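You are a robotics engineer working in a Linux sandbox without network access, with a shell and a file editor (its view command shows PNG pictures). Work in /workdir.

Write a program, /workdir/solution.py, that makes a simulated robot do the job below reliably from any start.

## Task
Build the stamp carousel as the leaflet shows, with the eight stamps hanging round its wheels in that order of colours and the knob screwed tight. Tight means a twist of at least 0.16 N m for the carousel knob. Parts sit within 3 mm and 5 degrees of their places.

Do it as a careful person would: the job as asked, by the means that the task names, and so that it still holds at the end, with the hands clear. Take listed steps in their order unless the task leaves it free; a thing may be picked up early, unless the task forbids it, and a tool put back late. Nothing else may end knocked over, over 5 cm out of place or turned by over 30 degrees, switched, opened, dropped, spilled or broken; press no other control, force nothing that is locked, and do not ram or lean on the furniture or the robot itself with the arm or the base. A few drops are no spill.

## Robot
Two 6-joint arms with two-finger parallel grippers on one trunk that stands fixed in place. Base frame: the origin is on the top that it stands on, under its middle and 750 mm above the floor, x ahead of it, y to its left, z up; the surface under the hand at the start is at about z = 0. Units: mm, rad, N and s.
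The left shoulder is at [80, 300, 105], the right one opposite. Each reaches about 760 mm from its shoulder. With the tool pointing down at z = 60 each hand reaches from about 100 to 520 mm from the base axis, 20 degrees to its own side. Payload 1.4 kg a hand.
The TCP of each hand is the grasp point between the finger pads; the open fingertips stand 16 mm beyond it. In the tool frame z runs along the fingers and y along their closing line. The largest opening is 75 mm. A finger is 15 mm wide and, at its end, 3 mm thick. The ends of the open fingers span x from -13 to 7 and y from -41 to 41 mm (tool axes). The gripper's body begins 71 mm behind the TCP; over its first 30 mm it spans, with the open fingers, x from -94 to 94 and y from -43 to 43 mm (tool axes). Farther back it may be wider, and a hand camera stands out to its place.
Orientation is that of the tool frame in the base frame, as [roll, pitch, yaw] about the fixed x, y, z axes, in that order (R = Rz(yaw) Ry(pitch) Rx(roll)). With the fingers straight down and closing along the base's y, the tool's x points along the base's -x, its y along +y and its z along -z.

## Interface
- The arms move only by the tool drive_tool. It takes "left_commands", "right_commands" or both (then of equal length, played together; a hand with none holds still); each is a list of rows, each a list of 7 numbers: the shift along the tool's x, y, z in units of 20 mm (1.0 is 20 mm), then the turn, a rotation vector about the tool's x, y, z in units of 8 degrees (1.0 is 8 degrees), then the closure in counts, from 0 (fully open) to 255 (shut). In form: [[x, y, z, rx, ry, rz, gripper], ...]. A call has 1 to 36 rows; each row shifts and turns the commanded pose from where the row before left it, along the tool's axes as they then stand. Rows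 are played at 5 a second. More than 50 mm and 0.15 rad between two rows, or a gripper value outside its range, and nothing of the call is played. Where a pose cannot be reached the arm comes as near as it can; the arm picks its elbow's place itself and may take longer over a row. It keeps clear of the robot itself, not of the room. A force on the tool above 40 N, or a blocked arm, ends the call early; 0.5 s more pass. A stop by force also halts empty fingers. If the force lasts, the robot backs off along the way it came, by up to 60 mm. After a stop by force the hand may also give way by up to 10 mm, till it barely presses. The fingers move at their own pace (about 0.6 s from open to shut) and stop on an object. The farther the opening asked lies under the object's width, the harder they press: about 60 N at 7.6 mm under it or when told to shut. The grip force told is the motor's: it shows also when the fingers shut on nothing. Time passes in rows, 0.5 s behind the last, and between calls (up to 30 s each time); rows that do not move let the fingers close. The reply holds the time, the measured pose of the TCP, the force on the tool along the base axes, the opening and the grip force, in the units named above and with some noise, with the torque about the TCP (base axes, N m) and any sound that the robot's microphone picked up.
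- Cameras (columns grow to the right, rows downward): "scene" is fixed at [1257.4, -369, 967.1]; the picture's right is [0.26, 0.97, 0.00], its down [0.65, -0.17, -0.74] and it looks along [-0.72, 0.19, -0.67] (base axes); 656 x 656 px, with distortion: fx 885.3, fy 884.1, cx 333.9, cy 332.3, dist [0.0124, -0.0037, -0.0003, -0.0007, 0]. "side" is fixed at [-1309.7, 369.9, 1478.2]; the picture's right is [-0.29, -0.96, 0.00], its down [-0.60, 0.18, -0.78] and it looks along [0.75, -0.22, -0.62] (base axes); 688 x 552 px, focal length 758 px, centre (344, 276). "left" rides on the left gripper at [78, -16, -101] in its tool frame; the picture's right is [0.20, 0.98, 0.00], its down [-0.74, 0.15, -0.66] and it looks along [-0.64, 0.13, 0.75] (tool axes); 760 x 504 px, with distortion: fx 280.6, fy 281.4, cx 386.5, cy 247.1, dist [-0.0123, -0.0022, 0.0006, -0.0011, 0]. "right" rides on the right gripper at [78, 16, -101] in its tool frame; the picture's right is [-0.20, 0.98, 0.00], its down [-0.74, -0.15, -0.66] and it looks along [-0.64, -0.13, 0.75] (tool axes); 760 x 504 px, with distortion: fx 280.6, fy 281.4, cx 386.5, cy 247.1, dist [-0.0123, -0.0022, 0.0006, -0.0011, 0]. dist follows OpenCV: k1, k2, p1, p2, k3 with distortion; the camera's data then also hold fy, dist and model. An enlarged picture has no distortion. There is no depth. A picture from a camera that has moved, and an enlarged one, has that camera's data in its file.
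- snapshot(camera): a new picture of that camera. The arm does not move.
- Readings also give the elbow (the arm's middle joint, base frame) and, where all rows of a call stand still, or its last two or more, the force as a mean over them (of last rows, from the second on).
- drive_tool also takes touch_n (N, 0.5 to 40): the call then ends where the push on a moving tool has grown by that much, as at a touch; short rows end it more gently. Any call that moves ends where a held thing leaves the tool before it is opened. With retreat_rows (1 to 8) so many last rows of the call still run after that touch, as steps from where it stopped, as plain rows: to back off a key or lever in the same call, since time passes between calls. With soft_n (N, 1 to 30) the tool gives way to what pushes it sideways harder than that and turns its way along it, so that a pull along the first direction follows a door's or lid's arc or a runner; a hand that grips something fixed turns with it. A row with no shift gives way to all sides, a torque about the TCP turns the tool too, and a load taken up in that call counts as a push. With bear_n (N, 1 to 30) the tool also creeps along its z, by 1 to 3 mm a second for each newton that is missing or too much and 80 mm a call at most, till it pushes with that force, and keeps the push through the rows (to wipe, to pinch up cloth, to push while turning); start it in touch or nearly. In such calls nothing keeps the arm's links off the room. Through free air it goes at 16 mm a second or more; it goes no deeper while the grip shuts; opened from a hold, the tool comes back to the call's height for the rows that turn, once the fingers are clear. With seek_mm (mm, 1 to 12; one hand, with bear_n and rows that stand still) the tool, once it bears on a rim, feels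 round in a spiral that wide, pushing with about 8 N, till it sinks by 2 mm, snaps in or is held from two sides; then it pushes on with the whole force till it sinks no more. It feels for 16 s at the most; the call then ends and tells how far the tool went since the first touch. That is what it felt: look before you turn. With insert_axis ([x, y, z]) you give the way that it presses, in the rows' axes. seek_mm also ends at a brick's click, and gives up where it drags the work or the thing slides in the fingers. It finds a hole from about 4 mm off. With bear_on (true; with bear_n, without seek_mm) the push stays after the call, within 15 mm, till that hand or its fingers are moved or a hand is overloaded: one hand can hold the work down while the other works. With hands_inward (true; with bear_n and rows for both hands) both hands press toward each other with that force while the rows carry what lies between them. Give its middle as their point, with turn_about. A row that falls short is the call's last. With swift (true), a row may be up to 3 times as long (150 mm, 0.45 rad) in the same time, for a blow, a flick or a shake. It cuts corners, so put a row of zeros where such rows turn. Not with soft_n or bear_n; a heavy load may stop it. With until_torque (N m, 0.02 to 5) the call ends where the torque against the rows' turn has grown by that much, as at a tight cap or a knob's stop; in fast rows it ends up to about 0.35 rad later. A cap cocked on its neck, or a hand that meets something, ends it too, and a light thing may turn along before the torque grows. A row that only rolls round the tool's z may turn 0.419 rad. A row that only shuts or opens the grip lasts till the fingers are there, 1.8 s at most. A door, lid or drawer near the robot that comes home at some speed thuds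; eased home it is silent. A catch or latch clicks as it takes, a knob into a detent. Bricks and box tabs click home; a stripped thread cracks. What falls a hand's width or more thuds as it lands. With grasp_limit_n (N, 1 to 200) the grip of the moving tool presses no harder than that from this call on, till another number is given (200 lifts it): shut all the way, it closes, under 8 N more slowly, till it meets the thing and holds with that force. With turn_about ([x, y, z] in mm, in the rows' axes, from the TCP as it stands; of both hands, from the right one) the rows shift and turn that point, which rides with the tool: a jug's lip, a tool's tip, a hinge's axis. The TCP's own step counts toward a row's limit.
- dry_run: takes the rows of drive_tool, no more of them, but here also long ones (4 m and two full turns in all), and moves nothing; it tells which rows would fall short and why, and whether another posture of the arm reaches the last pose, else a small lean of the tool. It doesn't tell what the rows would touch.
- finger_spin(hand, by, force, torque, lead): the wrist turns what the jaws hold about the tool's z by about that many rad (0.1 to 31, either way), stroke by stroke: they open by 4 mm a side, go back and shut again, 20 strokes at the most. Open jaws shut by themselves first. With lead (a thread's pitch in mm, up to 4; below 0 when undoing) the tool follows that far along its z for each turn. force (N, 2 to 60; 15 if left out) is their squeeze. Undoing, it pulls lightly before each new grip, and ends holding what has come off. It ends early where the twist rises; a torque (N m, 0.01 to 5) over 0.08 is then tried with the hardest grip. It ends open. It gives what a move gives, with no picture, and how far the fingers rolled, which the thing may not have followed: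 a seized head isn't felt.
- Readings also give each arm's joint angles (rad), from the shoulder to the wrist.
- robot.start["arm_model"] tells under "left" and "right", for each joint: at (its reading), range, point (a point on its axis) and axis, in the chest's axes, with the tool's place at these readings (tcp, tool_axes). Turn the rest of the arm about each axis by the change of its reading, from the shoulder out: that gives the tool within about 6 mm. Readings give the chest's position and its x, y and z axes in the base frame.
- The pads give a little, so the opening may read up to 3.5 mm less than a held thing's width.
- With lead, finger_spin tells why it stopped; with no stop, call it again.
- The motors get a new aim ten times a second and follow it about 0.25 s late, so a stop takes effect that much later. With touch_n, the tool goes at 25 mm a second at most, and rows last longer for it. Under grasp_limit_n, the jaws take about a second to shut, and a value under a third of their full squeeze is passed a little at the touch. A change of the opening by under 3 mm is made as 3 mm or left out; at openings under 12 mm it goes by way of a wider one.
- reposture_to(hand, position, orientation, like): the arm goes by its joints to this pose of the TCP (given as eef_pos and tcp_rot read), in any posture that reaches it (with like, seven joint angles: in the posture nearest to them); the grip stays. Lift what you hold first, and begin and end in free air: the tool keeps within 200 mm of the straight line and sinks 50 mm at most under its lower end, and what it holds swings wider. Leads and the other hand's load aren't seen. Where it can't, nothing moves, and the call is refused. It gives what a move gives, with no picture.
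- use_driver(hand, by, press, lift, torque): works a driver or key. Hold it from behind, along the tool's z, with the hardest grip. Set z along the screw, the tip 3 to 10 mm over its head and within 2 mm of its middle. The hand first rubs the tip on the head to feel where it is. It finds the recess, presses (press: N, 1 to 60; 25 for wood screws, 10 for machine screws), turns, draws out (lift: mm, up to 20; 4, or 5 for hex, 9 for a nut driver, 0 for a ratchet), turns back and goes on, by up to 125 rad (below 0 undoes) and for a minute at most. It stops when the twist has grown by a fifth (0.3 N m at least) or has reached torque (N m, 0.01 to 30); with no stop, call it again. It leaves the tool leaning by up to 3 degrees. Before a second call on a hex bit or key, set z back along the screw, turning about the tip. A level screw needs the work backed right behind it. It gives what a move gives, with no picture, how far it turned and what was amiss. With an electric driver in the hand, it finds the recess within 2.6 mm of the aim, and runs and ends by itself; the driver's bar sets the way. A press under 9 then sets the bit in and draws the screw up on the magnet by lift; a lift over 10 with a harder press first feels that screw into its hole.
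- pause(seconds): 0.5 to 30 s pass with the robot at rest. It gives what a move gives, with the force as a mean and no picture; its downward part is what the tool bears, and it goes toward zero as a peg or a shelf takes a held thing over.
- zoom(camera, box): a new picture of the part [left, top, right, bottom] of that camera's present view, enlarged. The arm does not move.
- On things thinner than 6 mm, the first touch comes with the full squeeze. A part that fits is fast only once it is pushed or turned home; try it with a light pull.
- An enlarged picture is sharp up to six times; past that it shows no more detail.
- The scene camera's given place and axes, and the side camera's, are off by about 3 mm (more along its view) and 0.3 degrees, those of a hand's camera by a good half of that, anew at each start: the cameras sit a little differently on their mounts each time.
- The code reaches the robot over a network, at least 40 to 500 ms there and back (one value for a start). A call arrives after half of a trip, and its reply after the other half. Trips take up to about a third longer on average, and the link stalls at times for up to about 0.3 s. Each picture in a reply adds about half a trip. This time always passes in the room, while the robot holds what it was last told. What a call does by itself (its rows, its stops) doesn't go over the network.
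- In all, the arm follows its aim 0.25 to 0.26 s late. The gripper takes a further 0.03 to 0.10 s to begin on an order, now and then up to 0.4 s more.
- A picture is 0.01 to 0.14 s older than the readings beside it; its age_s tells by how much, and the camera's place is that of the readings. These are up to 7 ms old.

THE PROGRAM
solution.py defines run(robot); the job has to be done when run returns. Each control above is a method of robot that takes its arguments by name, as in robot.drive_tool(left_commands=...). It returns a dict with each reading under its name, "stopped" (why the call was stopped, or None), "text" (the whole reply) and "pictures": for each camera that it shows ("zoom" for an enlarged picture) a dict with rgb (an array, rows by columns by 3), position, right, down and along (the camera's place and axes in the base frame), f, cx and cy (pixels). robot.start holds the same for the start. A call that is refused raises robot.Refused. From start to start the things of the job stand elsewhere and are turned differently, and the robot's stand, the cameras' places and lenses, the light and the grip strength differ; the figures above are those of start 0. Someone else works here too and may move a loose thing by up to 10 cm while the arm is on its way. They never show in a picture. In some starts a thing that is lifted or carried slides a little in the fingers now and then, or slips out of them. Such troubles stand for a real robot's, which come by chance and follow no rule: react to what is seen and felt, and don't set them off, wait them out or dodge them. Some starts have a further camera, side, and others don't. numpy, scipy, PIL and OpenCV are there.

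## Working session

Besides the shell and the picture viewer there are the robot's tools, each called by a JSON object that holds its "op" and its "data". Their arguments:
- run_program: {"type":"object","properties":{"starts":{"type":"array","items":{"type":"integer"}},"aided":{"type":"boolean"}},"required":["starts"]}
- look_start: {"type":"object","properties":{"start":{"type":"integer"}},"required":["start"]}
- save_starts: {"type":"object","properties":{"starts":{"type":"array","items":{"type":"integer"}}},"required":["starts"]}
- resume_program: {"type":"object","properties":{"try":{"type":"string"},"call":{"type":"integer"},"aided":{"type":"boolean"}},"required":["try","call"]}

Start 0 reads:
time: 0.0
left_eef_pos: [301.3, 296.0, 144.1]
left_tcp_rot: [-3.135, -0.033, 3.141]
left_ft_force: [-0.5, 0.2, 0.5]
left_ft_torque: [-0.01, -0.01, 0.03]
left_finger_gap: 75.0
left_gripper_force: 0.1
left_joint angles: [0.01, 0.08, 0.0, 1.672, 1.421, 1.564, 0.01]
left_elbow: [101.0, 300.0, 367.9]
right_eef_pos: [396.8, -294.8, 119.0]
right_tcp_rot: [3.135, -0.035, -3.142]
right_ft_force: [0.4, 0.1, -0.8]
right_ft_torque: [-0.01, -0.04, -0.01]
right_finger_gap: 75.0
right_gripper_force: 0.1
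right_joint angles: [0.009, 0.461, 0.0, 1.288, 1.429, 1.562, 0.01]
right_elbow: [197.2, -299.2, 342.1]
chest position: [-0.0, -0.0, 105.0]
chest axes: [[1.0, 0.0, 0.0], [0.0, 1.0, 0.0], [0.0, 0.0, 1.0]]
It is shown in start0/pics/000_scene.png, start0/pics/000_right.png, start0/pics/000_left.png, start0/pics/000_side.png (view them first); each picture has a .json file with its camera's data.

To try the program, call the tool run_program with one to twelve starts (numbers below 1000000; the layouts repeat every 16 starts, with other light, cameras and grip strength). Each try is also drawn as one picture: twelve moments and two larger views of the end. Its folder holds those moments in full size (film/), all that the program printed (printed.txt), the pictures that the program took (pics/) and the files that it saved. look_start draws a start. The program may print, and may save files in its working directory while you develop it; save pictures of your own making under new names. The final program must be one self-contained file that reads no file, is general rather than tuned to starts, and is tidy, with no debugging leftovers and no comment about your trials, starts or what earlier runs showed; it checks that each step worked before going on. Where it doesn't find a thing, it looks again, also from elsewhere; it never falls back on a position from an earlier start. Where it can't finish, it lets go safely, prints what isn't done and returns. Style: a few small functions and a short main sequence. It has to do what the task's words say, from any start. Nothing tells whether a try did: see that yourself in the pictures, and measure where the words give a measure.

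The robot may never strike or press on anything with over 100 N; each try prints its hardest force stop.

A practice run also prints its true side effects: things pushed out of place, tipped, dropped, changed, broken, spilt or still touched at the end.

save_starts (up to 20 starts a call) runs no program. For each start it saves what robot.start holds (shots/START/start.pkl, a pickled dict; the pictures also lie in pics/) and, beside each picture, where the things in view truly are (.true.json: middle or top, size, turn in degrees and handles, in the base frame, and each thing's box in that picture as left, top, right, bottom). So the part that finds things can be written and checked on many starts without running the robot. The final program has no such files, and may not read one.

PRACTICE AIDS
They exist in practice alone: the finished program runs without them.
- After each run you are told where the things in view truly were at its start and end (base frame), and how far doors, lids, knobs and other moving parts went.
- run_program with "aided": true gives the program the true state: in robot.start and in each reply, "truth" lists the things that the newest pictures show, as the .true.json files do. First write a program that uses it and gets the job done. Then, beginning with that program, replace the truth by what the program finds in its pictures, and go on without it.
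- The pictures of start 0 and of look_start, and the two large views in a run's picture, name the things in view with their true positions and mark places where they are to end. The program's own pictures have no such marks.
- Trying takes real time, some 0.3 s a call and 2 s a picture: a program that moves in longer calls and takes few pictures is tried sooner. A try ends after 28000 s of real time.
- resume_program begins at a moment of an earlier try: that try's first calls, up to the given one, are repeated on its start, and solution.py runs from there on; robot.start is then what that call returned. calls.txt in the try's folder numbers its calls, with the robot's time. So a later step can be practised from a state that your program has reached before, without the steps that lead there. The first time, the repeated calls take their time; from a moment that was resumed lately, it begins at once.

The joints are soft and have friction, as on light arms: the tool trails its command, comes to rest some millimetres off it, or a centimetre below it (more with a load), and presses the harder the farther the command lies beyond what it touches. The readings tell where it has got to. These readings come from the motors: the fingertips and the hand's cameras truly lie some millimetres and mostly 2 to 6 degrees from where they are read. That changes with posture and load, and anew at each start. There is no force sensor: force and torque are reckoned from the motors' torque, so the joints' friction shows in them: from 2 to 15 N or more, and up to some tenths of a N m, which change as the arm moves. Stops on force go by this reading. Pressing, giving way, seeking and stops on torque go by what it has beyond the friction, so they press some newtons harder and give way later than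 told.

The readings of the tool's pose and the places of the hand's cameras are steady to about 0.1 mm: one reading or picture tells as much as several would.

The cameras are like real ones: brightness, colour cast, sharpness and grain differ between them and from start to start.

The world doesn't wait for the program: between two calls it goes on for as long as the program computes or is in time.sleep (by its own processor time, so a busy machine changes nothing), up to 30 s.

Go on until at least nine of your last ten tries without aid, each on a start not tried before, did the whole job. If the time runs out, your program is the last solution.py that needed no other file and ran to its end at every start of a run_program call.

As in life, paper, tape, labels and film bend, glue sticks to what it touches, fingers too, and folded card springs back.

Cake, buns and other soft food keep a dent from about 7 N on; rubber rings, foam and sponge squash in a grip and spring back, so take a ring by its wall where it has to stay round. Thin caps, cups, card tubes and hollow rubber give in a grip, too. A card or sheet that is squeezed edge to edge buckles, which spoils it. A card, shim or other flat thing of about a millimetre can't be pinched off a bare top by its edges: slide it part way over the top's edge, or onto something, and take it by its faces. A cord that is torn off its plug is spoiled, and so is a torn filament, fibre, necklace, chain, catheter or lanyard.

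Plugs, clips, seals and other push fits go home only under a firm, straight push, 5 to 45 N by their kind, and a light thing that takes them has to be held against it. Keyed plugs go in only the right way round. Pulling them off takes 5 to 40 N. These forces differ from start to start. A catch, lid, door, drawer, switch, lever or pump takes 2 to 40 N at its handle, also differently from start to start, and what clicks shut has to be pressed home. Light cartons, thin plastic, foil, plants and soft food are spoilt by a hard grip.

```bash
cd /workdir; ls -laR . | head -50; cat start0/pics/*.json; nproc; free -g; python3 -c "import sys; print(sys.version)"; pip list 2>/dev/null
```

```text
.:
total 16
drwxr-xr-x  4 agent agent 4096 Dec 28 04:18 .
drwxr-xr-x 22 root  root  4096 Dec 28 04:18 ..
drwxr-xr-x  2 agent agent 4096 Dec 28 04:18 pics
drwxr-xr-x  3 agent agent 4096 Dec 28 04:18 start0

./pics:
total 8
drwxr-xr-x 2 agent agent 4096 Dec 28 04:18 .
drwxr-xr-x 4 agent agent 4096 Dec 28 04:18 ..

./start0:
total 12
drwxr-xr-x 3 agent agent 4096 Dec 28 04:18 .
drwxr-xr-x 4 agent agent 4096 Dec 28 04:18 ..
drwxr-xr-x 2 agent agent 4096 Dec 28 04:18 pics

./start0/pics:
total 2188
drwxr-xr-x 2 agent agent   4096 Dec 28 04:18 .
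drwxr-xr-x 3 agent agent   4096 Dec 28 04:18 ..
-rw-r--r-- 1 agent agent    273 Jan  1  1970 000_left.json
-rw-r--r-- 1 agent agent 511051 Jan  1  1970 000_left.png
-rw-r--r-- 1 agent agent    275 Jan  1  1970 000_right.json
-rw-r--r-- 1 agent agent 448979 Jan  1  1970 000_right.png
-rw-r--r-- 1 agent agent    275 Jan  1  1970 000_scene.json
-rw-r--r-- 1 agent agent 637747 Jan  1  1970 000_scene.png
-rw-r--r-- 1 agent agent    199 Jan  1  1970 000_side.json
-rw-r--r-- 1 agent agent 612454 Jan  1  1970 000_side.png
{"position": [227.1, 281.8, 247.3], "right": [-0.204, 0.979, -0.001], "down": [0.7585, 0.1586, 0.6321], "along": [0.6189, 0.1282, -0.7749], "f": 280.6, "cx": 386.5, "cy": 247.1, "fy": 281.4, "dist": [-0.0123, -0.0022, 0.0006, -0.0011, 0], "model": "radial", "age_s": 0.025}{"position": [322.6, -280.0, 223.0], "right": [0.203, 0.9792, 0.0005], "down": [0.7605, -0.158, 0.6299], "along": [0.6169, -0.1274, -0.7767], "f": 280.6, "cx": 386.5, "cy": 247.1, "fy": 281.4, "dist": [-0.0123, -0.0022, 0.0006, -0.0011, 0], "model": "radial", "age_s": 0.038}{"position": [1257.4, -369.0, 967.1], "right": [0.2565, 0.9666, 0.0], "down": [0.6488, -0.1722, -0.7412], "along": [-0.7164, 0.1901, -0.6712], "f": 885.3, "cx": 333.9, "cy": 332.3, "fy": 884.1, "dist": [0.0124, -0.0037, -0.0003, -0.0007, 0], "model": "radial", "age_s": 0.04}{"position": [-1309.7, 369.9, 1478.2], "right": [-0.2863, -0.9581, 0.0], "down": [-0.5987, 0.1789, -0.7807], "along": [0.7481, -0.2235, -0.6249], "f": 758.3, "cx": 344.0, "cy": 276.0, "age_s": 0.045}2
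               total        used        free      shared  buff/cache   available
Mem:               3           0           3           0           0           3
Swap:              0           0           0
3.13.15 (main, Aug  5 2026, 12:25:43) [GCC 15.3.0]
```

View /workdir/start0/pics/000_scene.png

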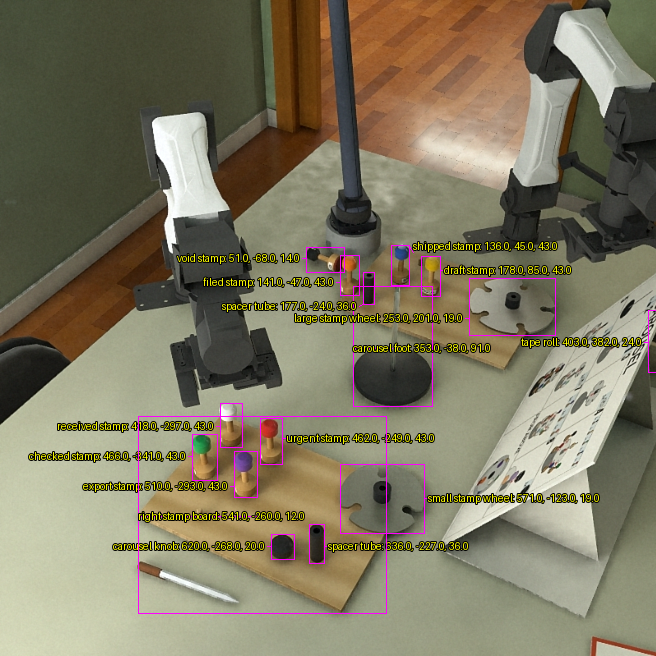

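View /workdir/start0/pics/000_right.png

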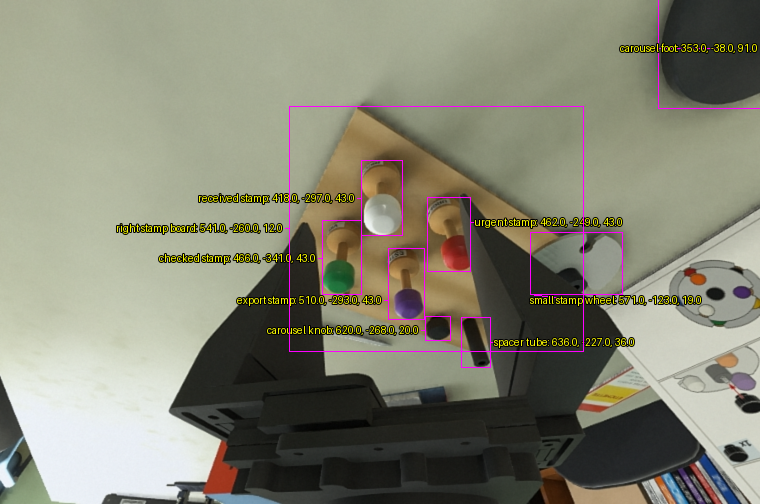

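View /workdir/start0/pics/000_left.png

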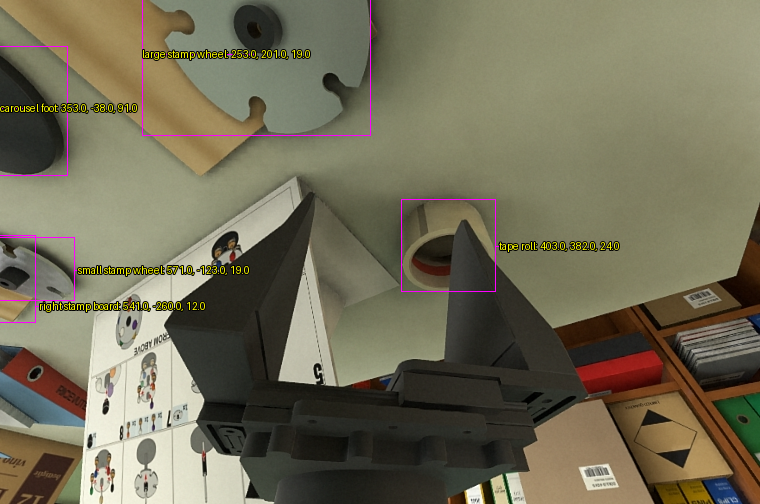

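View /workdir/start0/pics/000_side.png

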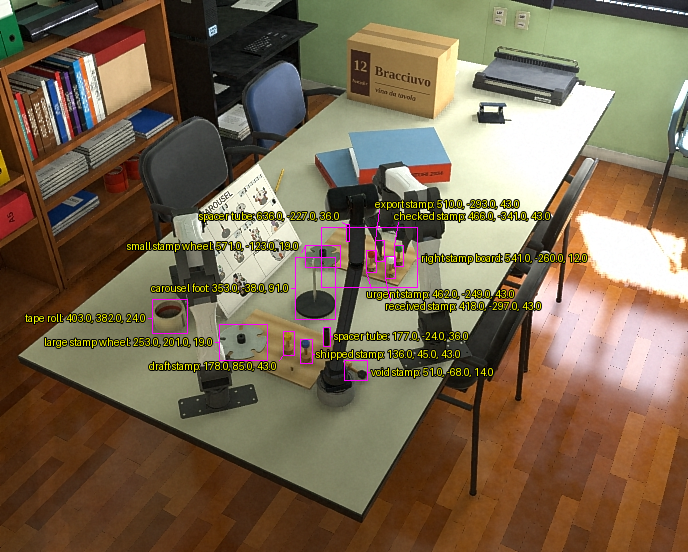

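{"op": "save_starts", "data": {"starts": [0,1,2,3,4,5,6,7,8,9,10,11,12,13,14,15]}}

```text
shots/0: start.pkl, pics/000_scene.true.json, pics/000_right.true.json, pics/000_left.true.json, pics/000_side.true.json
shots/1: start.pkl, pics/000_scene.true.json, pics/000_right.true.json, pics/000_left.true.json, pics/000_side.true.json
shots/2: start.pkl, pics/000_scene.true.json, pics/000_right.true.json, pics/000_left.true.json, pics/000_side.true.json
shots/3: start.pkl, pics/000_scene.true.json, pics/000_right.true.json, pics/000_left.true.json, pics/000_side.true.json
shots/4: start.pkl, pics/000_scene.true.json, pics/000_right.true.json, pics/000_left.true.json, pics/000_side.true.json
shots/5: start.pkl, pics/000_scene.true.json, pics/000_right.true.json, pics/000_left.true.json, pics/000_side.true.json
shots/6: start.pkl, pics/000_scene.true.json, pics/000_right.true.json, pics/000_left.true.json, pics/000_side.true.json
shots/7: start.pkl, pics/000_scene.true.json, pics/000_right.true.json, pics/000_left.true.json, pics/000_side.true.json
shots/8: start.pkl, pics/000_scene.true.json, pics/000_right.true.json, pics/000_left.true.json, pics/000_side.true.json
shots/9: start.pkl, pics/000_scene.true.json, pics/000_right.true.json, pics/000_left.true.json, pics/000_side.true.json
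shots/10: start.pkl, pics/000_scene.true.json, pics/000_right.true.json, pics/000_left.true.json, pics/000_side.true.json
shots/11: start.pkl, pics/000_scene.true.json, pics/000_right.true.json, pics/000_left.true.json, pics/000_side.true.json
shots/12: start.pkl, pics/000_scene.true.json, pics/000_right.true.json, pics/000_left.true.json, pics/000_side.true.json
shots/13: start.pkl, pics/000_scene.true.json, pics/000_right.true.json, pics/000_left.true.json, pics/000_side.true.json
shots/14: start.pkl, pics/000_scene.true.json, pics/000_right.true.json, pics/000_left.true.json, pics/000_side.true.json
shots/15: start.pkl, pics/000_scene.true.json, pics/000_right.true.json, pics/000_left.true.json, pics/000_side.true.json
```

```bash
cd /workdir; ls shots/0 shots/0/pics; cat shots/0/pics/000_scene.true.json; python3 -c "
import pickle
d=pickle.load(open('shots/0/start.pkl','rb'))
for k,v in d.items():
    if k=='pictures':
        for c,p in v.items(): print(c,{a:(b if a!='rgb' else b.shape) for a,b in p.items()})
    else: print(k,':',v)
"; python3 -c "import cv2, numpy, scipy, PIL; print(cv2.__version__, numpy.__version__, scipy.__version__, PIL.__version__)"; python3 -c "import matplotlib"; which gcc g++
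```

```text
shots/0:
pics
start.pkl

shots/0/pics:
000_left.json
000_left.png
000_left.true.json
000_right.json
000_right.png
000_right.true.json
000_scene.json
000_scene.png
000_scene.true.json
000_side.json
000_side.png
000_side.true.json
{"time_s": 0.0, "things": [{"name": "carousel foot", "centre": [353.0, -38.0, 91.0], "size": [120.0, 120.0, 182.0], "yaw": -147.0, "tilt": 0, "foot_top_z": [0.0, 182.0], "box": [353, 286, 432, 406]}, {"name": "spacer tube", "centre": [177.0, -24.0, 36.0], "size": [18.0, 18.0, 55.0], "yaw": -154.0, "tilt": 0, "foot_top_z": [8.0, 63.0], "box": [363, 272, 374, 304]}, {"name": "large stamp wheel", "centre": [253.0, 201.0, 19.0], "size": [140.0, 139.0, 22.0], "yaw": -135.0, "tilt": 0, "foot_top_z": [8.0, 30.0], "box": [469, 278, 555, 335]}, {"name": "urgent stamp", "centre": [462.0, -249.0, 43.0], "size": [30.0, 30.0, 69.0], "yaw": -43.0, "tilt": 0, "foot_top_z": [8.0, 77.0], "box": [260, 418, 282, 464]}, {"name": "shipped stamp", "centre": [136.0, 45.0, 43.0], "size": [30.0, 30.0, 69.0], "yaw": 147.0, "tilt": 0, "foot_top_z": [8.0, 77.0], "box": [391, 245, 409, 285]}, {"name": "checked stamp", "centre": [466.0, -341.0, 43.0], "size": [30.0, 30.0, 69.0], "yaw": -43.0, "tilt": 0, "foot_top_z": [8.0, 77.0], "box": [192, 434, 217, 480]}, {"name": "draft stamp", "centre": [178.0, 85.0, 43.0], "size": [30.0, 30.0, 69.0], "yaw": 43.0, "tilt": 0, "foot_top_z": [8.0, 77.0], "box": [421, 256, 440, 296]}, {"name": "void stamp", "centre": [51.0, -68.0, 14.0], "size": [30.0, 30.0, 69.0], "yaw": -56.0, "tilt": 94, "foot_top_z": [-9.0, 36.0], "box": [306, 247, 344, 272]}, {"name": "spacer tube", "centre": [636.0, -227.0, 36.0], "size": [18.0, 18.0, 55.0], "yaw": 31.0, "tilt": 0, "foot_top_z": [8.0, 63.0], "box": [309, 524, 324, 563]}, {"name": "small stamp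 wheel", "centre": [571.0, -123.0, 19.0], "size": [112.0, 111.0, 22.0], "yaw": 132.0, "tilt": 0, "foot_top_z": [8.0, 30.0], "box": [340, 464, 424, 533]}, {"name": "filed stamp", "centre": [141.0, -47.0, 43.0], "size": [30.0, 30.0, 69.0], "yaw": -38.0, "tilt": 0, "foot_top_z": [8.0, 77.0], "box": [340, 255, 359, 295]}, {"name": "received stamp", "centre": [418.0, -297.0, 43.0], "size": [30.0, 30.0, 69.0], "yaw": -43.0, "tilt": 0, "foot_top_z": [8.0, 77.0], "box": [220, 403, 242, 447]}, {"name": "export stamp", "centre": [510.0, -293.0, 43.0], "size": [30.0, 30.0, 69.0], "yaw": -43.0, "tilt": 0, "foot_top_z": [8.0, 77.0], "box": [234, 451, 257, 497]}, {"name": "carousel knob", "centre": [620.0, -268.0, 20.0], "size": [28.0, 28.0, 24.0], "yaw": 60.0, "tilt": 0, "foot_top_z": [8.0, 32.0], "box": [271, 534, 294, 559]}, {"name": "tape roll", "centre": [403.0, 382.0, 24.0], "size": [92.0, 88.0, 48.0], "yaw": -135.0, "tilt": 0, "foot_top_z": [0.0, 48.0], "box": [648, 310, 669, 372]}, {"name": "right stamp board", "centre": [541.0, -260.0, 12.0], "size": [200.0, 300.0, 23.0], "yaw": -43.0, "tilt": 0, "foot_top_z": [0.0, 23.0], "box": [138, 416, 386, 613]}]}stopped : None
text : time: 0.0
left_eef_pos: [301.3, 296.0, 144.1]
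left_tcp_rot: [-3.135, -0.033, 3.141]
left_ft_force: [-0.5, 0.2, 0.5]
left_ft_torque: [-0.01, -0.01, 0.03]
left_finger_gap: 75.0
left_gripper_force: 0.1
left_joint angles: [0.01, 0.08, 0.0, 1.672, 1.421, 1.564, 0.01]
left_elbow: [101.0, 300.0, 367.9]
right_eef_pos: [396.8, -294.8, 119.0]
right_tcp_rot: [3.135, -0.035, -3.142]
right_ft_force: [0.4, 0.1, -0.8]
right_ft_torque: [-0.01, -0.04, -0.01]
right_finger_gap: 75.0
right_gripper_force: 0.1
right_joint angles: [0.009, 0.461, 0.0, 1.288, 1.429, 1.562, 0.01]
right_elbow: [197.2, -299.2, 342.1]
chest position: [-0.0, -0.0, 105.0]
chest axes: [[1.0, 0.0, 0.0], [0.0, 1.0, 0.0], [0.0, 0.0, 1.0]]
time : 0.0
left_eef_pos : [301.3, 296.0, 144.1]
left_tcp_rot : [-3.135, -0.033, 3.141]
left_ft_force : [-0.5, 0.2, 0.5]
left_ft_torque : [-0.01, -0.01, 0.03]
left_finger_gap : 75.0
left_gripper_force : 0.1
left_joint angles : [0.01, 0.08, 0.0, 1.672, 1.421, 1.564, 0.01]
left_elbow : [101.0, 300.0, 367.9]
right_eef_pos : [396.8, -294.8, 119.0]
right_tcp_rot : [3.135, -0.035, -3.142]
right_ft_force : [0.4, 0.1, -0.8]
right_ft_torque : [-0.01, -0.04, -0.01]
right_finger_gap : 75.0
right_gripper_force : 0.1
right_joint angles : [0.009, 0.461, 0.0, 1.288, 1.429, 1.562, 0.01]
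right_elbow : [197.2, -299.2, 342.1]
chest position : [-0.0, -0.0, 105.0]
chest axes : [[1.0, 0.0, 0.0], [0.0, 1.0, 0.0], [0.0, 0.0, 1.0]]
scene {'position': array([1257.4, -369. ,  967.1]), 'right': array([0.2565, 0.9666, 0.    ]), 'down': array([ 0.6488, -0.1722, -0.7412]), 'along': array([-0.7164,  0.1901, -0.6712]), 'f': 885.3, 'cx': 333.9, 'cy': 332.3, 'fy': 884.1, 'dist': array([ 0.0124, -0.0037, -0.0003, -0.0007,  0.    ]), 'model': 'radial', 'age_s': 0.04, 'rgb': (656, 656, 3)}
right {'position': array([ 322.6, -280. ,  223. ]), 'right': array([2.030e-01, 9.792e-01, 5.000e-04]), 'down': array([ 0.7605, -0.158 ,  0.6299]), 'along': array([ 0.6169, -0.1274, -0.7767]), 'f': 280.6, 'cx': 386.5, 'cy': 247.1, 'fy': 281.4, 'dist': array([-0.0123, -0.0022,  0.0006, -0.0011,  0.    ]), 'model': 'radial', 'age_s': 0.038, 'rgb': (504, 760, 3)}
left {'position': array([227.1, 281.8, 247.3]), 'right': array([-0.204,  0.979, -0.001]), 'down': array([0.7585, 0.1586, 0.6321]), 'along': array([ 0.6189,  0.1282, -0.7749]), 'f': 280.6, 'cx': 386.5, 'cy': 247.1, 'fy': 281.4, 'dist': array([-0.0123, -0.0022,  0.0006, -0.0011,  0.    ]), 'model': 'radial', 'age_s': 0.025, 'rgb': (504, 760, 3)}
side {'position': array([-1309.7,   369.9,  1478.2]), 'right': array([-0.2863, -0.9581,  0.    ]), 'down': array([-0.5987,  0.1789, -0.7807]), 'along': array([ 0.7481, -0.2235, -0.6249]), 'f': 758.3, 'cx': 344.0, 'cy': 276.0, 'age_s': 0.045, 'rgb': (552, 688, 3)}
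arm_model : {'left': {'at': [0.00977, 0.08098, 0.0, 1.6715, 1.4214, 1.56294, 0.01012], 'range': [[-2.58309, 3.01942], [-1.53589, 2.05949], [0.0, 0.0], [0.03491, 3.05433], [-1.53589, 1.53589], [0.03491, 3.10669], [-2.05949, 2.05949]], 'point': [[60.0, 300.0, -40.9], [80.0, 299.8, 0.0], [80.0, 299.8, 0.0], [101.4, 299.6, 263.2], [353.2, 297.1, 277.9], [390.2, 296.8, 202.7], [349.6, 296.9, 168.7]], 'axis': [[0.0, 0.0, -1.0], [0.0098, 1.0, 0.0], [0.0, 0.0, 0.0], [0.0098, 1.0, 0.0], [0.0098, 1.0, 0.0], [0.9994, -0.0098, -0.0323], [0.0324, 0.0075, 0.9994]], 'slides': [False, False, False, False, False, False, False], 'tcp': [301.4, 295.9, 39.2], 'tool_axes': [[-0.9995, -0.0004, 0.0324], [-0.0006, 1.0, -0.0075], [-0.0324, -0.0075, -0.9994]]}, 'right': {'at': [0.0096, 0.46042, 0.0, 1.28718, 1.4289, 1.56259, 0.01012], 'range': [[-2.58309, 3.01942], [-1.53589, 2.05949], [0.0, 0.0], [0.03491, 3.05433], [-1.53589, 1.53589], [0.03491, 3.10669], [-2.05949, 2.05949]], 'point': [[60.0, -300.0, -40.9], [80.0, -299.8, 0.0], [80.0, -299.8, 0.0], [197.3, -298.7, 236.5], [449.0, -296.3, 252.5], [485.9, -295.9, 177.2], [445.2, -296.0, 143.3]], 'axis': [[0.0, 0.0, 1.0], [-0.0095, 1.0, 0.0], [0.0, 0.0, 0.0], [-0.0095, 1.0, 0.0], [-0.0095, 1.0, 0.0], [-0.9994, -0.0095, 0.0348], [-0.0349, 0.0078, -0.9994]], 'slides': [False, False, False, False, False, False, False], 'tcp': [396.7, -295.0, 13.9], 'tool_axes': [[-0.9994, 0.0007, 0.0349], [0.0009, 1.0, 0.0078], [-0.0349, 0.0078, -0.9994]]}}
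4.12.0 2.3.5 1.16.1 12.3.0Traceback (most recent call last):
  File "<string>", line 1, in <module>
    import matplotlib
ModuleNotFoundError: No module named 'matplotlib'
which: no gcc in (/usr/local/sbin:/usr/local/bin:/usr/sbin:/usr/bin:/sbin:/bin)
which: no g++ in (/usr/local/sbin:/usr/local/bin:/usr/sbin:/usr/bin:/sbin:/bin)
```

```bash
cd /workdir; python3 -c "
import pickle, json, glob, numpy as np, cv2
ims=[]
for s in range(16):
    d=pickle.load(open(f'shots/{s}/start.pkl','rb'))
    th={}
    for f in glob.glob(f'shots/{s}/pics/*.true.json'):
        for t in json.load(open(f))['things']:
            th[(t['name'],tuple(t['centre']))]=t
    print('==',s,list(d['pictures']), d['pictures']['scene']['position'], d['pictures']['scene']['rgb'].shape,d['pictures']['scene']['f'], d['pictures']['left']['rgb'].shape,d['pictures']['left']['f'], d['chest position'],d['left_eef_pos'],d['right_eef_pos'])
    for k in sorted(th):
        t=th[k]
        print('   ',t['name'],t['centre'],t['size'],t['yaw'],t['tilt'])
    ims.append(cv2.resize(d['pictures']['scene']['rgb'][...,::-1],(656,656)))
for k in range(4):
    a=ims[4*k:4*k+4]
    cv2.imwrite(f'/tmp/m{k}.png',np.vstack([np.hstack(a[:2]),np.hstack(a[2:])]))
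"
```

```text
== 0 ['scene', 'right', 'left', 'side'] [1257.4 -369.   967.1] (656, 656, 3) 885.3 (504, 760, 3) 280.6 [-0.0, -0.0, 105.0] [301.3, 296.0, 144.1] [396.8, -294.8, 119.0]
    carousel foot [353.0, -38.0, 91.0] [120.0, 120.0, 182.0] -147.0 0
    carousel knob [620.0, -268.0, 20.0] [28.0, 28.0, 24.0] 60.0 0
    checked stamp [466.0, -341.0, 43.0] [30.0, 30.0, 69.0] -43.0 0
    draft stamp [178.0, 85.0, 43.0] [30.0, 30.0, 69.0] 43.0 0
    export stamp [510.0, -293.0, 43.0] [30.0, 30.0, 69.0] -43.0 0
    filed stamp [141.0, -47.0, 43.0] [30.0, 30.0, 69.0] -38.0 0
    large stamp wheel [253.0, 201.0, 19.0] [140.0, 139.0, 22.0] -135.0 0
    received stamp [418.0, -297.0, 43.0] [30.0, 30.0, 69.0] -43.0 0
    right stamp board [541.0, -260.0, 12.0] [200.0, 300.0, 23.0] -43.0 0
    shipped stamp [136.0, 45.0, 43.0] [30.0, 30.0, 69.0] 147.0 0
    small stamp wheel [571.0, -123.0, 19.0] [112.0, 111.0, 22.0] 132.0 0
    spacer tube [177.0, -24.0, 36.0] [18.0, 18.0, 55.0] -154.0 0
    spacer tube [636.0, -227.0, 36.0] [18.0, 18.0, 55.0] 31.0 0
    tape roll [403.0, 382.0, 24.0] [92.0, 88.0, 48.0] -135.0 0
    urgent stamp [462.0, -249.0, 43.0] [30.0, 30.0, 69.0] -43.0 0
    void stamp [51.0, -68.0, 14.0] [30.0, 30.0, 69.0] -56.0 94
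== 1 ['scene', 'right', 'left', 'side'] [ 608.7 -803.5  629.5] (656, 656, 3) 647.5 (504, 760, 3) 280.6 [-0.1, -0.1, 105.1] [305.1, 295.8, 130.3] [396.9, -295.6, 119.1]
    carousel foot [324.0, -73.0, 91.0] [120.0, 120.0, 182.0] -48.0 0
    carousel knob [665.0, -227.0, 20.0] [28.0, 28.0, 24.0] 142.0 0
    checked stamp [458.0, -362.0, 43.0] [30.0, 30.0, 69.0] -34.0 0
    draft stamp [107.0, 1.0, 43.0] [30.0, 30.0, 69.0] -103.0 0
    export stamp [494.0, -308.0, 43.0] [30.0, 30.0, 69.0] -34.0 0
    filed stamp [191.0, 59.0, 43.0] [30.0, 30.0, 69.0] -89.0 0
    large stamp wheel [253.0, 147.0, 19.0] [140.0, 139.0, 22.0] -45.0 0
    received stamp [404.0, -326.0, 43.0] [30.0, 30.0, 69.0] -34.0 0
    right stamp board [519.0, -270.0, 12.0] [200.0, 300.0, 23.0] -34.0 0
    shipped stamp [62.0, 126.0, 35.0] [30.0, 30.0, 69.0] -119.0 0
    small stamp wheel [536.0, -199.0, 19.0] [112.0, 111.0, 22.0] -34.0 0
    spacer tube [106.0, 92.0, 36.0] [18.0, 18.0, 55.0] -45.0 0
    spacer tube [626.0, -272.0, 36.0] [18.0, 18.0, 55.0] -65.0 0
    tape roll [403.0, 382.0, 24.0] [92.0, 88.0, 48.0] -135.0 0
    urgent stamp [440.0, -272.0, 43.0] [30.0, 30.0, 69.0] -34.0 0
    void stamp [103.0, -105.0, 14.0] [30.0, 30.0, 69.0] 134.0 94
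== 2 ['scene', 'right', 'left', 'side'] [-686.   203.9  775.7] (656, 656, 3) 885.3 (504, 760, 3) 280.6 [0.1, -0.0, 105.0] [304.8, 295.4, 126.4] [397.5, -295.3, 119.0]
    carousel foot [371.0, -48.0, 91.0] [120.0, 120.0, 182.0] -47.0 0
    carousel knob [704.0, -240.0, 12.0] [28.0, 28.0, 24.0] -129.0 0
    checked stamp [450.0, -316.0, 43.0] [30.0, 30.0, 69.0] -41.0 0
    draft stamp [173.0, 67.0, 43.0] [30.0, 30.0, 69.0] -45.0 0
    export stamp [492.0, -267.0, 43.0] [30.0, 30.0, 69.0] -41.0 0
    filed stamp [214.0, 6.0, 43.0] [30.0, 30.0, 69.0] -112.0 0
    large stamp wheel [313.0, 123.0, 19.0] [140.0, 139.0, 22.0] 135.0 0
    received stamp [400.0, -274.0, 43.0] [30.0, 30.0, 69.0] -41.0 0
    right stamp board [521.0, -233.0, 12.0] [200.0, 300.0, 23.0] -41.0 0
    shipped stamp [173.0, -25.0, 43.0] [30.0, 30.0, 69.0] -45.0 0
    small stamp wheel [547.0, -164.0, 19.0] [112.0, 111.0, 22.0] -41.0 0
    spacer tube [82.0, 131.0, 28.0] [18.0, 18.0, 55.0] 122.0 0
    spacer tube [645.0, -92.0, 8.0] [18.0, 18.0, 55.0] -39.0 90
    tape roll [403.0, 382.0, 24.0] [92.0, 88.0, 48.0] -135.0 0
    urgent stamp [443.0, -225.0, 43.0] [30.0, 30.0, 69.0] -41.0 0
    void stamp [109.0, 68.0, 43.0] [30.0, 30.0, 69.0] -62.0 0
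== 3 ['scene', 'right', 'left', 'side'] [-1046.7   310.2  1014.8] (656, 656, 3) 885.3 (504, 760, 3) 280.6 [0.1, 0.0, 104.9] [305.5, 295.7, 121.5] [395.8, -295.7, 125.6]
    carousel foot [339.0, -49.0, 91.0] [120.0, 120.0, 182.0] -143.0 0
    carousel knob [595.0, -280.0, 20.0] [28.0, 28.0, 24.0] -44.0 0
    checked stamp [456.0, -320.0, 43.0] [30.0, 30.0, 69.0] -44.0 0
    draft stamp [62.0, 145.0, 35.0] [30.0, 30.0, 69.0] -60.0 0
    export stamp [655.0, -234.0, 43.0] [30.0, 30.0, 69.0] -9.0 0
    filed stamp [219.0, 21.0, 43.0] [30.0, 30.0, 69.0] -45.0 0
    large stamp wheel [253.0, 147.0, 19.0] [140.0, 139.0, 22.0] -45.0 0
    received stamp [409.0, -274.0, 43.0] [30.0, 30.0, 69.0] -44.0 0
    right stamp board [533.0, -241.0, 12.0] [200.0, 300.0, 23.0] -44.0 0
    shipped stamp [173.0, -25.0, 43.0] [30.0, 30.0, 69.0] -45.0 0
    small stamp wheel [599.0, -131.0, 19.0] [112.0, 111.0, 22.0] 41.0 0
    spacer tube [141.0, 8.0, 36.0] [18.0, 18.0, 55.0] 114.0 0
    spacer tube [527.0, -340.0, 36.0] [18.0, 18.0, 55.0] -44.0 0
    tape roll [403.0, 382.0, 24.0] [92.0, 88.0, 48.0] -135.0 0
    urgent stamp [455.0, -228.0, 43.0] [30.0, 30.0, 69.0] -44.0 0
    void stamp [163.0, 89.0, 43.0] [30.0, 30.0, 69.0] 83.0 0
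== 4 ['scene', 'right', 'left', 'side'] [-172.8  592.9  753.2] (656, 656, 3) 673.8 (504, 760, 3) 280.6 [-0.0, 0.1, 105.1] [395.8, 295.5, 113.3] [397.2, -295.4, 119.6]
    ballpoint pen [271.0, -320.0, 4.0] [139.0, 8.0, 9.0] -172.0 30
    carousel foot [271.0, 133.0, 91.0] [120.0, 120.0, 182.0] -177.0 0
    carousel knob [373.0, -274.0, 12.0] [28.0, 28.0, 24.0] 74.0 0
    checked stamp [215.0, -129.0, 43.0] [30.0, 30.0, 69.0] -93.0 0
    draft stamp [265.0, 256.0, 43.0] [30.0, 30.0, 69.0] 72.0 0
    export stamp [430.0, -213.0, 43.0] [30.0, 30.0, 69.0] -25.0 0
    filed stamp [219.0, 331.0, 43.0] [30.0, 30.0, 69.0] -101.0 0
    large stamp wheel [421.0, 320.0, 19.0] [140.0, 139.0, 22.0] 7.0 0
    left stamp board [315.0, 325.0, 12.0] [200.0, 300.0, 23.0] -90.0 0
    received stamp [219.0, -64.0, 43.0] [30.0, 30.0, 69.0] -93.0 0
    shipped stamp [186.0, 279.0, 43.0] [30.0, 30.0, 69.0] 16.0 0
    small stamp wheel [415.0, -69.0, 19.0] [112.0, 111.0, 22.0] -6.0 0
    spacer tube [246.0, -196.0, 36.0] [18.0, 18.0, 55.0] -93.0 0
    spacer tube [254.0, 459.0, 28.0] [18.0, 18.0, 55.0] 148.0 0
    urgent stamp [284.0, -68.0, 43.0] [30.0, 30.0, 69.0] -93.0 0
    void stamp [315.0, 291.0, 43.0] [30.0, 30.0, 69.0] 85.0 0
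== 5 ['scene', 'right', 'left', 'side'] [-338.2  268.3  619.9] (656, 656, 3) 885.3 (504, 760, 3) 280.6 [0.1, -0.2, 104.9] [305.2, 296.0, 123.8] [396.0, -295.4, 119.3]
    carousel foot [376.0, -35.0, 91.0] [120.0, 120.0, 182.0] -135.0 0
    carousel knob [572.0, -275.0, 20.0] [28.0, 28.0, 24.0] -45.0 0
    checked stamp [641.0, -203.0, 43.0] [30.0, 30.0, 69.0] 127.0 0
    draft stamp [225.0, 24.0, 43.0] [30.0, 30.0, 69.0] 12.0 0
    export stamp [712.0, -249.0, 35.0] [30.0, 30.0, 69.0] -50.0 0
    filed stamp [97.0, -83.0, 14.0] [30.0, 30.0, 69.0] -31.0 94
    large stamp wheel [238.0, 172.0, 19.0] [140.0, 139.0, 22.0] -36.0 0
    received stamp [387.0, -268.0, 43.0] [30.0, 30.0, 69.0] -45.0 0
    right stamp board [510.0, -235.0, 12.0] [200.0, 300.0, 23.0] -45.0 0
    shipped stamp [187.0, -11.0, 43.0] [30.0, 30.0, 69.0] -36.0 0
    small stamp wheel [540.0, -169.0, 19.0] [112.0, 111.0, 22.0] -45.0 0
    spacer tube [201.0, 75.0, 36.0] [18.0, 18.0, 55.0] -89.0 0
    spacer tube [504.0, -334.0, 36.0] [18.0, 18.0, 55.0] -45.0 0
    tape roll [403.0, 382.0, 24.0] [92.0, 88.0, 48.0] -135.0 0
    urgent stamp [432.0, -222.0, 43.0] [30.0, 30.0, 69.0] -45.0 0
    void stamp [151.0, 80.0, 43.0] [30.0, 30.0, 69.0] 59.0 0
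== 6 ['scene', 'right', 'left', 'side'] [-120.1  127.7  912.8] (656, 656, 3) 706.0 (504, 760, 3) 280.6 [-0.0, -0.1, 105.0] [301.7, 295.4, 142.6] [397.1, -294.9, 119.3]
    carousel foot [351.0, -51.0, 91.0] [120.0, 120.0, 182.0] -57.0 0
    carousel knob [666.0, -312.0, 12.0] [28.0, 28.0, 24.0] -117.0 180
    checked stamp [434.0, -316.0, 43.0] [30.0, 30.0, 69.0] -49.0 0
    draft stamp [173.0, 67.0, 43.0] [30.0, 30.0, 69.0] -45.0 0
    export stamp [483.0, -273.0, 43.0] [30.0, 30.0, 69.0] -49.0 0
    filed stamp [219.0, 21.0, 43.0] [30.0, 30.0, 69.0] -45.0 0
    large stamp wheel [235.0, 173.0, 19.0] [140.0, 139.0, 22.0] -37.0 0
    received stamp [391.0, -266.0, 43.0] [30.0, 30.0, 69.0] -49.0 0
    right stamp board [517.0, -244.0, 12.0] [200.0, 300.0, 23.0] -49.0 0
    shipped stamp [89.0, 116.0, 43.0] [30.0, 30.0, 69.0] -91.0 0
    small stamp wheel [615.0, -166.0, 19.0] [112.0, 111.0, 22.0] -140.0 0
    spacer tube [112.0, 69.0, 36.0] [18.0, 18.0, 55.0] -108.0 0
    spacer tube [502.0, -342.0, 36.0] [18.0, 18.0, 55.0] -49.0 0
    tape roll [403.0, 382.0, 24.0] [92.0, 88.0, 48.0] -135.0 0
    urgent stamp [440.0, -224.0, 43.0] [30.0, 30.0, 69.0] -49.0 0
    void stamp [154.0, -4.0, 43.0] [30.0, 30.0, 69.0] 127.0 0
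== 7 ['scene', 'right', 'left', 'side'] [-449.5  751.6  817.4] (656, 656, 3) 885.3 (504, 760, 3) 280.6 [0.0, 0.1, 105.0] [397.8, 295.2, 114.9] [397.3, -295.7, 122.0]
    carousel foot [313.0, -4.0, 91.0] [120.0, 120.0, 182.0] -94.0 0
    carousel knob [329.0, -316.0, 20.0] [28.0, 28.0, 24.0] -80.0 0
    checked stamp [193.0, -268.0, 43.0] [30.0, 30.0, 69.0] -80.0 0
    draft stamp [255.0, 318.0, 43.0] [30.0, 30.0, 69.0] 26.0 0
    export stamp [257.0, -256.0, 43.0] [30.0, 30.0, 69.0] -80.0 0
    filed stamp [270.0, 160.0, 43.0] [30.0, 30.0, 69.0] -90.0 0
    large stamp wheel [388.0, 184.0, 19.0] [140.0, 139.0, 22.0] 2.0 0
    left stamp board [315.0, 225.0, 12.0] [200.0, 300.0, 23.0] -90.0 0
    received stamp [181.0, -204.0, 43.0] [30.0, 30.0, 69.0] -80.0 0
    right stamp board [301.0, -248.0, 12.0] [200.0, 300.0, 23.0] -80.0 0
    shipped stamp [205.0, 160.0, 43.0] [30.0, 30.0, 69.0] -90.0 0
    small stamp wheel [398.0, -189.0, 19.0] [112.0, 111.0, 22.0] -148.0 0
    spacer tube [241.0, 269.0, 36.0] [18.0, 18.0, 55.0] 99.0 0
    spacer tube [391.0, -307.0, 36.0] [18.0, 18.0, 55.0] 17.0 0
    urgent stamp [437.0, -314.0, 43.0] [30.0, 30.0, 69.0] -133.0 0
    void stamp [85.0, 167.0, 14.0] [30.0, 30.0, 69.0] 78.0 94
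== 8 ['scene', 'right', 'left', 'side'] [-328.   267.9  723.4] (656, 656, 3) 700.8 (504, 760, 3) 280.6 [-0.1, 0.0, 105.0] [305.1, 296.1, 126.4] [393.6, -295.5, 125.4]
    carousel foot [365.0, -43.0, 91.0] [120.0, 120.0, 182.0] -67.0 0
    carousel knob [696.0, -257.0, 12.0] [28.0, 28.0, 24.0] 54.0 0
    checked stamp [459.0, -302.0, 43.0] [30.0, 30.0, 69.0] -39.0 0
    draft stamp [173.0, 67.0, 43.0] [30.0, 30.0, 69.0] -45.0 0
    export stamp [500.0, -251.0, 43.0] [30.0, 30.0, 69.0] -39.0 0
    filed stamp [205.0, -16.0, 43.0] [30.0, 30.0, 69.0] 75.0 0
    large stamp wheel [251.0, 179.0, 19.0] [140.0, 139.0, 22.0] -59.0 0
    received stamp [409.0, -261.0, 43.0] [30.0, 30.0, 69.0] -39.0 0
    right stamp board [528.0, -216.0, 12.0] [200.0, 300.0, 23.0] -39.0 0
    shipped stamp [144.0, 2.0, 43.0] [30.0, 30.0, 69.0] -86.0 0
    small stamp wheel [581.0, -114.0, 19.0] [112.0, 111.0, 22.0] -123.0 0
    spacer tube [125.0, 53.0, 36.0] [18.0, 18.0, 55.0] 66.0 0
    spacer tube [615.0, -220.0, 36.0] [18.0, 18.0, 55.0] 168.0 0
    tape roll [403.0, 382.0, 24.0] [92.0, 88.0, 48.0] -135.0 0
    urgent stamp [449.0, -210.0, 43.0] [30.0, 30.0, 69.0] -39.0 0
    void stamp [36.0, 169.0, 14.0] [30.0, 30.0, 69.0] -137.0 94
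== 9 ['scene', 'right', 'left', 'side'] [ 828.2 -201.5  769.1] (656, 656, 3) 680.0 (504, 760, 3) 280.6 [0.0, 0.0, 105.2] [397.4, 295.5, 112.8] [398.3, -295.8, 118.9]
    ballpoint pen [271.0, -320.0, 4.0] [139.0, 8.0, 9.0] -172.0 30
    carousel foot [324.0, 116.0, 91.0] [120.0, 120.0, 182.0] -80.0 0
    carousel knob [342.0, -239.0, 20.0] [28.0, 28.0, 24.0] -86.0 0
    checked stamp [213.0, -175.0, 43.0] [30.0, 30.0, 69.0] -86.0 0
    draft stamp [279.0, 314.0, 43.0] [30.0, 30.0, 69.0] -93.0 0
    export stamp [366.0, -115.0, 43.0] [30.0, 30.0, 69.0] 85.0 0
    filed stamp [236.0, 249.0, 43.0] [30.0, 30.0, 69.0] 29.0 0
    large stamp wheel [393.0, 308.0, 19.0] [140.0, 139.0, 22.0] -93.0 0
    left stamp board [324.0, 312.0, 12.0] [200.0, 300.0, 23.0] -93.0 0
    received stamp [463.0, -92.0, 43.0] [30.0, 30.0, 69.0] 41.0 0
    shipped stamp [151.0, 260.0, 35.0] [30.0, 30.0, 69.0] 127.0 0
    small stamp wheel [440.0, -204.0, 19.0] [112.0, 111.0, 22.0] -5.0 0
    spacer tube [202.0, 434.0, 28.0] [18.0, 18.0, 55.0] 103.0 0
    spacer tube [252.0, -237.0, 36.0] [18.0, 18.0, 55.0] -86.0 0
    urgent stamp [273.0, -106.0, 43.0] [30.0, 30.0, 69.0] -86.0 0
    void stamp [204.0, 338.0, 43.0] [30.0, 30.0, 69.0] 137.0 0
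== 10 ['scene', 'right', 'left', 'side'] [  -7.4 -309.3  903.1] (656, 656, 3) 696.2 (504, 760, 3) 280.6 [-0.0, -0.1, 105.0] [234.2, 501.3, 115.9] [397.0, -295.7, 123.0]
    ballpoint pen [321.0, -270.0, 4.0] [139.0, 8.0, 9.0] -172.0 30
    carousel foot [378.0, 160.0, 91.0] [120.0, 120.0, 182.0] -111.0 0
    carousel knob [466.0, -122.0, 20.0] [28.0, 28.0, 24.0] -32.0 0
    checked stamp [232.0, -115.0, 43.0] [30.0, 30.0, 69.0] -85.0 0
    draft stamp [264.0, 319.0, 43.0] [30.0, 30.0, 69.0] -71.0 0
    export stamp [436.0, -197.0, 43.0] [30.0, 30.0, 69.0] -71.0 0
    filed stamp [249.0, 386.0, 43.0] [30.0, 30.0, 69.0] 7.0 0
    large stamp wheel [424.0, 347.0, 19.0] [140.0, 139.0, 22.0] 10.0 0
    left stamp board [365.0, 375.0, 12.0] [200.0, 300.0, 23.0] -90.0 0
    received stamp [384.0, -132.0, 43.0] [30.0, 30.0, 69.0] -17.0 0
    shipped stamp [135.0, 317.0, 14.0] [30.0, 30.0, 69.0] 80.0 94
    small stamp wheel [441.0, -22.0, 19.0] [112.0, 111.0, 22.0] -8.0 0
    spacer tube [257.0, 502.0, 28.0] [18.0, 18.0, 55.0] -107.0 0
    spacer tube [272.0, -177.0, 36.0] [18.0, 18.0, 55.0] -85.0 0
    urgent stamp [291.0, -46.0, 43.0] [30.0, 30.0, 69.0] -85.0 0
    void stamp [307.0, 400.0, 43.0] [30.0, 30.0, 69.0] 159.0 0
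== 11 ['scene', 'right', 'left', 'side'] [-680.7 1596.3 1433.8] (656, 656, 3) 885.3 (504, 760, 3) 280.6 [0.0, 0.0, 105.0] [397.1, 295.4, 112.3] [396.6, -294.9, 118.8]
    ballpoint pen [321.0, -270.0, 4.0] [139.0, 8.0, 9.0] -172.0 30
    carousel foot [358.0, 186.0, 91.0] [120.0, 120.0, 182.0] 86.0 0
    carousel knob [453.0, -154.0, 20.0] [28.0, 28.0, 24.0] 89.0 0
    checked stamp [255.0, -95.0, 43.0] [30.0, 30.0, 69.0] -90.0 0
    draft stamp [275.0, 329.0, 43.0] [30.0, 30.0, 69.0] 0.0 0
    export stamp [320.0, -95.0, 43.0] [30.0, 30.0, 69.0] -90.0 0
    filed stamp [327.0, 310.0, 43.0] [30.0, 30.0, 69.0] -88.0 0
    large stamp wheel [442.0, 406.0, 19.0] [140.0, 139.0, 22.0] -81.0 0
    left stamp board [369.0, 377.0, 12.0] [200.0, 300.0, 23.0] -88.0 0
    received stamp [255.0, -30.0, 43.0] [30.0, 30.0, 69.0] -90.0 0
    shipped stamp [296.0, 472.0, 43.0] [30.0, 30.0, 69.0] 150.0 0
    small stamp wheel [490.0, -19.0, 19.0] [112.0, 111.0, 22.0] 175.0 0
    spacer tube [221.0, 371.0, 36.0] [18.0, 18.0, 55.0] 80.0 0
    spacer tube [290.0, -160.0, 36.0] [18.0, 18.0, 55.0] -90.0 0
    urgent stamp [479.0, -262.0, 14.0] [30.0, 30.0, 69.0] -15.0 94
    void stamp [259.0, 373.0, 43.0] [30.0, 30.0, 69.0] -88.0 0
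== 12 ['scene', 'right', 'left', 'side'] [-217.   378.9  785.5] (656, 656, 3) 752.1 (504, 760, 3) 280.6 [-0.1, -0.1, 105.1] [398.0, 295.9, 119.6] [397.2, -295.0, 118.9]
    carousel foot [335.0, 8.0, 91.0] [120.0, 120.0, 182.0] -80.0 0
    carousel knob [386.0, -380.0, 12.0] [28.0, 28.0, 24.0] 32.0 0
    checked stamp [450.0, -393.0, 14.0] [30.0, 30.0, 69.0] -10.0 94
    draft stamp [254.0, 247.0, 43.0] [30.0, 30.0, 69.0] -155.0 0
    export stamp [258.0, -228.0, 43.0] [30.0, 30.0, 69.0] -90.0 0
    filed stamp [270.0, 160.0, 43.0] [30.0, 30.0, 69.0] -90.0 0
    large stamp wheel [397.0, 184.0, 19.0] [140.0, 139.0, 22.0] -98.0 0
    left stamp board [315.0, 225.0, 12.0] [200.0, 300.0, 23.0] -90.0 0
    received stamp [194.0, -162.0, 43.0] [30.0, 30.0, 69.0] -90.0 0
    right stamp board [303.0, -228.0, 12.0] [200.0, 300.0, 23.0] -90.0 0
    shipped stamp [205.0, 160.0, 43.0] [30.0, 30.0, 69.0] -90.0 0
    small stamp wheel [403.0, -214.0, 19.0] [112.0, 111.0, 22.0] 8.0 0
    spacer tube [200.0, 269.0, 36.0] [18.0, 18.0, 55.0] -151.0 0
    spacer tube [228.0, -292.0, 36.0] [18.0, 18.0, 55.0] -90.0 0
    urgent stamp [259.0, -163.0, 43.0] [30.0, 30.0, 69.0] -90.0 0
    void stamp [205.0, 225.0, 43.0] [30.0, 30.0, 69.0] -90.0 0
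== 13 ['scene', 'right', 'left', 'side'] [-142.9  172.3  841.2] (656, 656, 3) 747.7 (504, 760, 3) 280.6 [-0.1, 0.0, 105.2] [303.7, 296.0, 139.6] [396.9, -296.0, 119.2]
    carousel foot [307.0, -75.0, 91.0] [120.0, 120.0, 182.0] 132.0 0
    carousel knob [686.0, -271.0, 12.0] [28.0, 28.0, 24.0] -109.0 0
    checked stamp [460.0, -311.0, 43.0] [30.0, 30.0, 69.0] -45.0 0
    draft stamp [142.0, 96.0, 43.0] [30.0, 30.0, 69.0] 136.0 0
    export stamp [506.0, -265.0, 43.0] [30.0, 30.0, 69.0] -45.0 0
    filed stamp [130.0, -115.0, 14.0] [30.0, 30.0, 69.0] -32.0 94
    large stamp wheel [262.0, 156.0, 19.0] [140.0, 139.0, 22.0] -42.0 0
    received stamp [414.0, -265.0, 43.0] [30.0, 30.0, 69.0] -45.0 0
    right stamp board [537.0, -233.0, 12.0] [200.0, 300.0, 23.0] -45.0 0
    shipped stamp [203.0, 63.0, 43.0] [30.0, 30.0, 69.0] 88.0 0
    small stamp wheel [590.0, -133.0, 19.0] [112.0, 111.0, 22.0] -108.0 0
    spacer tube [103.0, 64.0, 36.0] [18.0, 18.0, 55.0] -147.0 0
    spacer tube [643.0, -242.0, 36.0] [18.0, 18.0, 55.0] -120.0 0
    tape roll [403.0, 382.0, 24.0] [92.0, 88.0, 48.0] -135.0 0
    urgent stamp [460.0, -219.0, 43.0] [30.0, 30.0, 69.0] -45.0 0
    void stamp [109.0, 8.0, 43.0] [30.0, 30.0, 69.0] -126.0 0
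== 14 ['scene', 'right', 'left', 'side'] [998.4  13.5 762.5] (656, 656, 3) 677.5 (504, 760, 3) 280.6 [-0.2, 0.2, 105.2] [304.7, 295.7, 126.4] [394.9, -295.3, 124.7]
    carousel foot [352.0, -30.0, 91.0] [120.0, 120.0, 182.0] 152.0 0
    carousel knob [589.0, -265.0, 20.0] [28.0, 28.0, 24.0] -60.0 0
    checked stamp [432.0, -313.0, 43.0] [30.0, 30.0, 69.0] -47.0 0
    draft stamp [120.0, 44.0, 43.0] [30.0, 30.0, 69.0] -168.0 0
    export stamp [480.0, -268.0, 43.0] [30.0, 30.0, 69.0] -47.0 0
    filed stamp [66.0, -61.0, 14.0] [30.0, 30.0, 69.0] 132.0 94
    large stamp wheel [246.0, 160.0, 19.0] [140.0, 139.0, 22.0] -41.0 0
    received stamp [388.0, -265.0, 43.0] [30.0, 30.0, 69.0] -47.0 0
    right stamp board [513.0, -237.0, 12.0] [200.0, 300.0, 23.0] -47.0 0
    shipped stamp [152.0, 5.0, 43.0] [30.0, 30.0, 69.0] -40.0 0
    small stamp wheel [570.0, -138.0, 19.0] [112.0, 111.0, 22.0] 138.0 0
    spacer tube [207.0, 7.0, 36.0] [18.0, 18.0, 55.0] 174.0 0
    spacer tube [714.0, -230.0, 28.0] [18.0, 18.0, 55.0] 139.0 0
    tape roll [403.0, 382.0, 24.0] [92.0, 88.0, 48.0] -135.0 0
    urgent stamp [435.0, -221.0, 43.0] [30.0, 30.0, 69.0] -47.0 0
    void stamp [104.0, -102.0, 14.0] [30.0, 30.0, 69.0] 128.0 94
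== 15 ['scene', 'right', 'left', 'side'] [-328.3  148.4  749.3] (656, 656, 3) 687.1 (504, 760, 3) 280.6 [0.0, -0.0, 104.9] [305.0, 296.4, 131.8] [396.2, -294.8, 119.2]
    carousel foot [336.0, -58.0, 91.0] [120.0, 120.0, 182.0] -39.0 0
    carousel knob [587.0, -259.0, 20.0] [28.0, 28.0, 24.0] -41.0 0
    checked stamp [451.0, -306.0, 43.0] [30.0, 30.0, 69.0] -41.0 0
    draft stamp [216.0, 23.0, 43.0] [30.0, 30.0, 69.0] -7.0 0
    export stamp [493.0, -257.0, 43.0] [30.0, 30.0, 69.0] -41.0 0
    filed stamp [27.0, 157.0, 14.0] [30.0, 30.0, 69.0] 55.0 94
    large stamp wheel [253.0, 147.0, 19.0] [140.0, 139.0, 22.0] -45.0 0
    received stamp [401.0, -263.0, 43.0] [30.0, 30.0, 69.0] -41.0 0
    right stamp board [523.0, -223.0, 12.0] [200.0, 300.0, 23.0] -41.0 0
    shipped stamp [159.0, 80.0, 43.0] [30.0, 30.0, 69.0] 73.0 0
    small stamp wheel [606.0, -148.0, 19.0] [112.0, 111.0, 22.0] 39.0 0
    spacer tube [106.0, 92.0, 36.0] [18.0, 18.0, 55.0] -45.0 0
    spacer tube [651.0, -290.0, 28.0] [18.0, 18.0, 55.0] 77.0 0
    tape roll [403.0, 382.0, 24.0] [92.0, 88.0, 48.0] -135.0 0
    urgent stamp [444.0, -214.0, 43.0] [30.0, 30.0, 69.0] -41.0 0
    void stamp [117.0, 42.0, 43.0] [30.0, 30.0, 69.0] -168.0 0
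```

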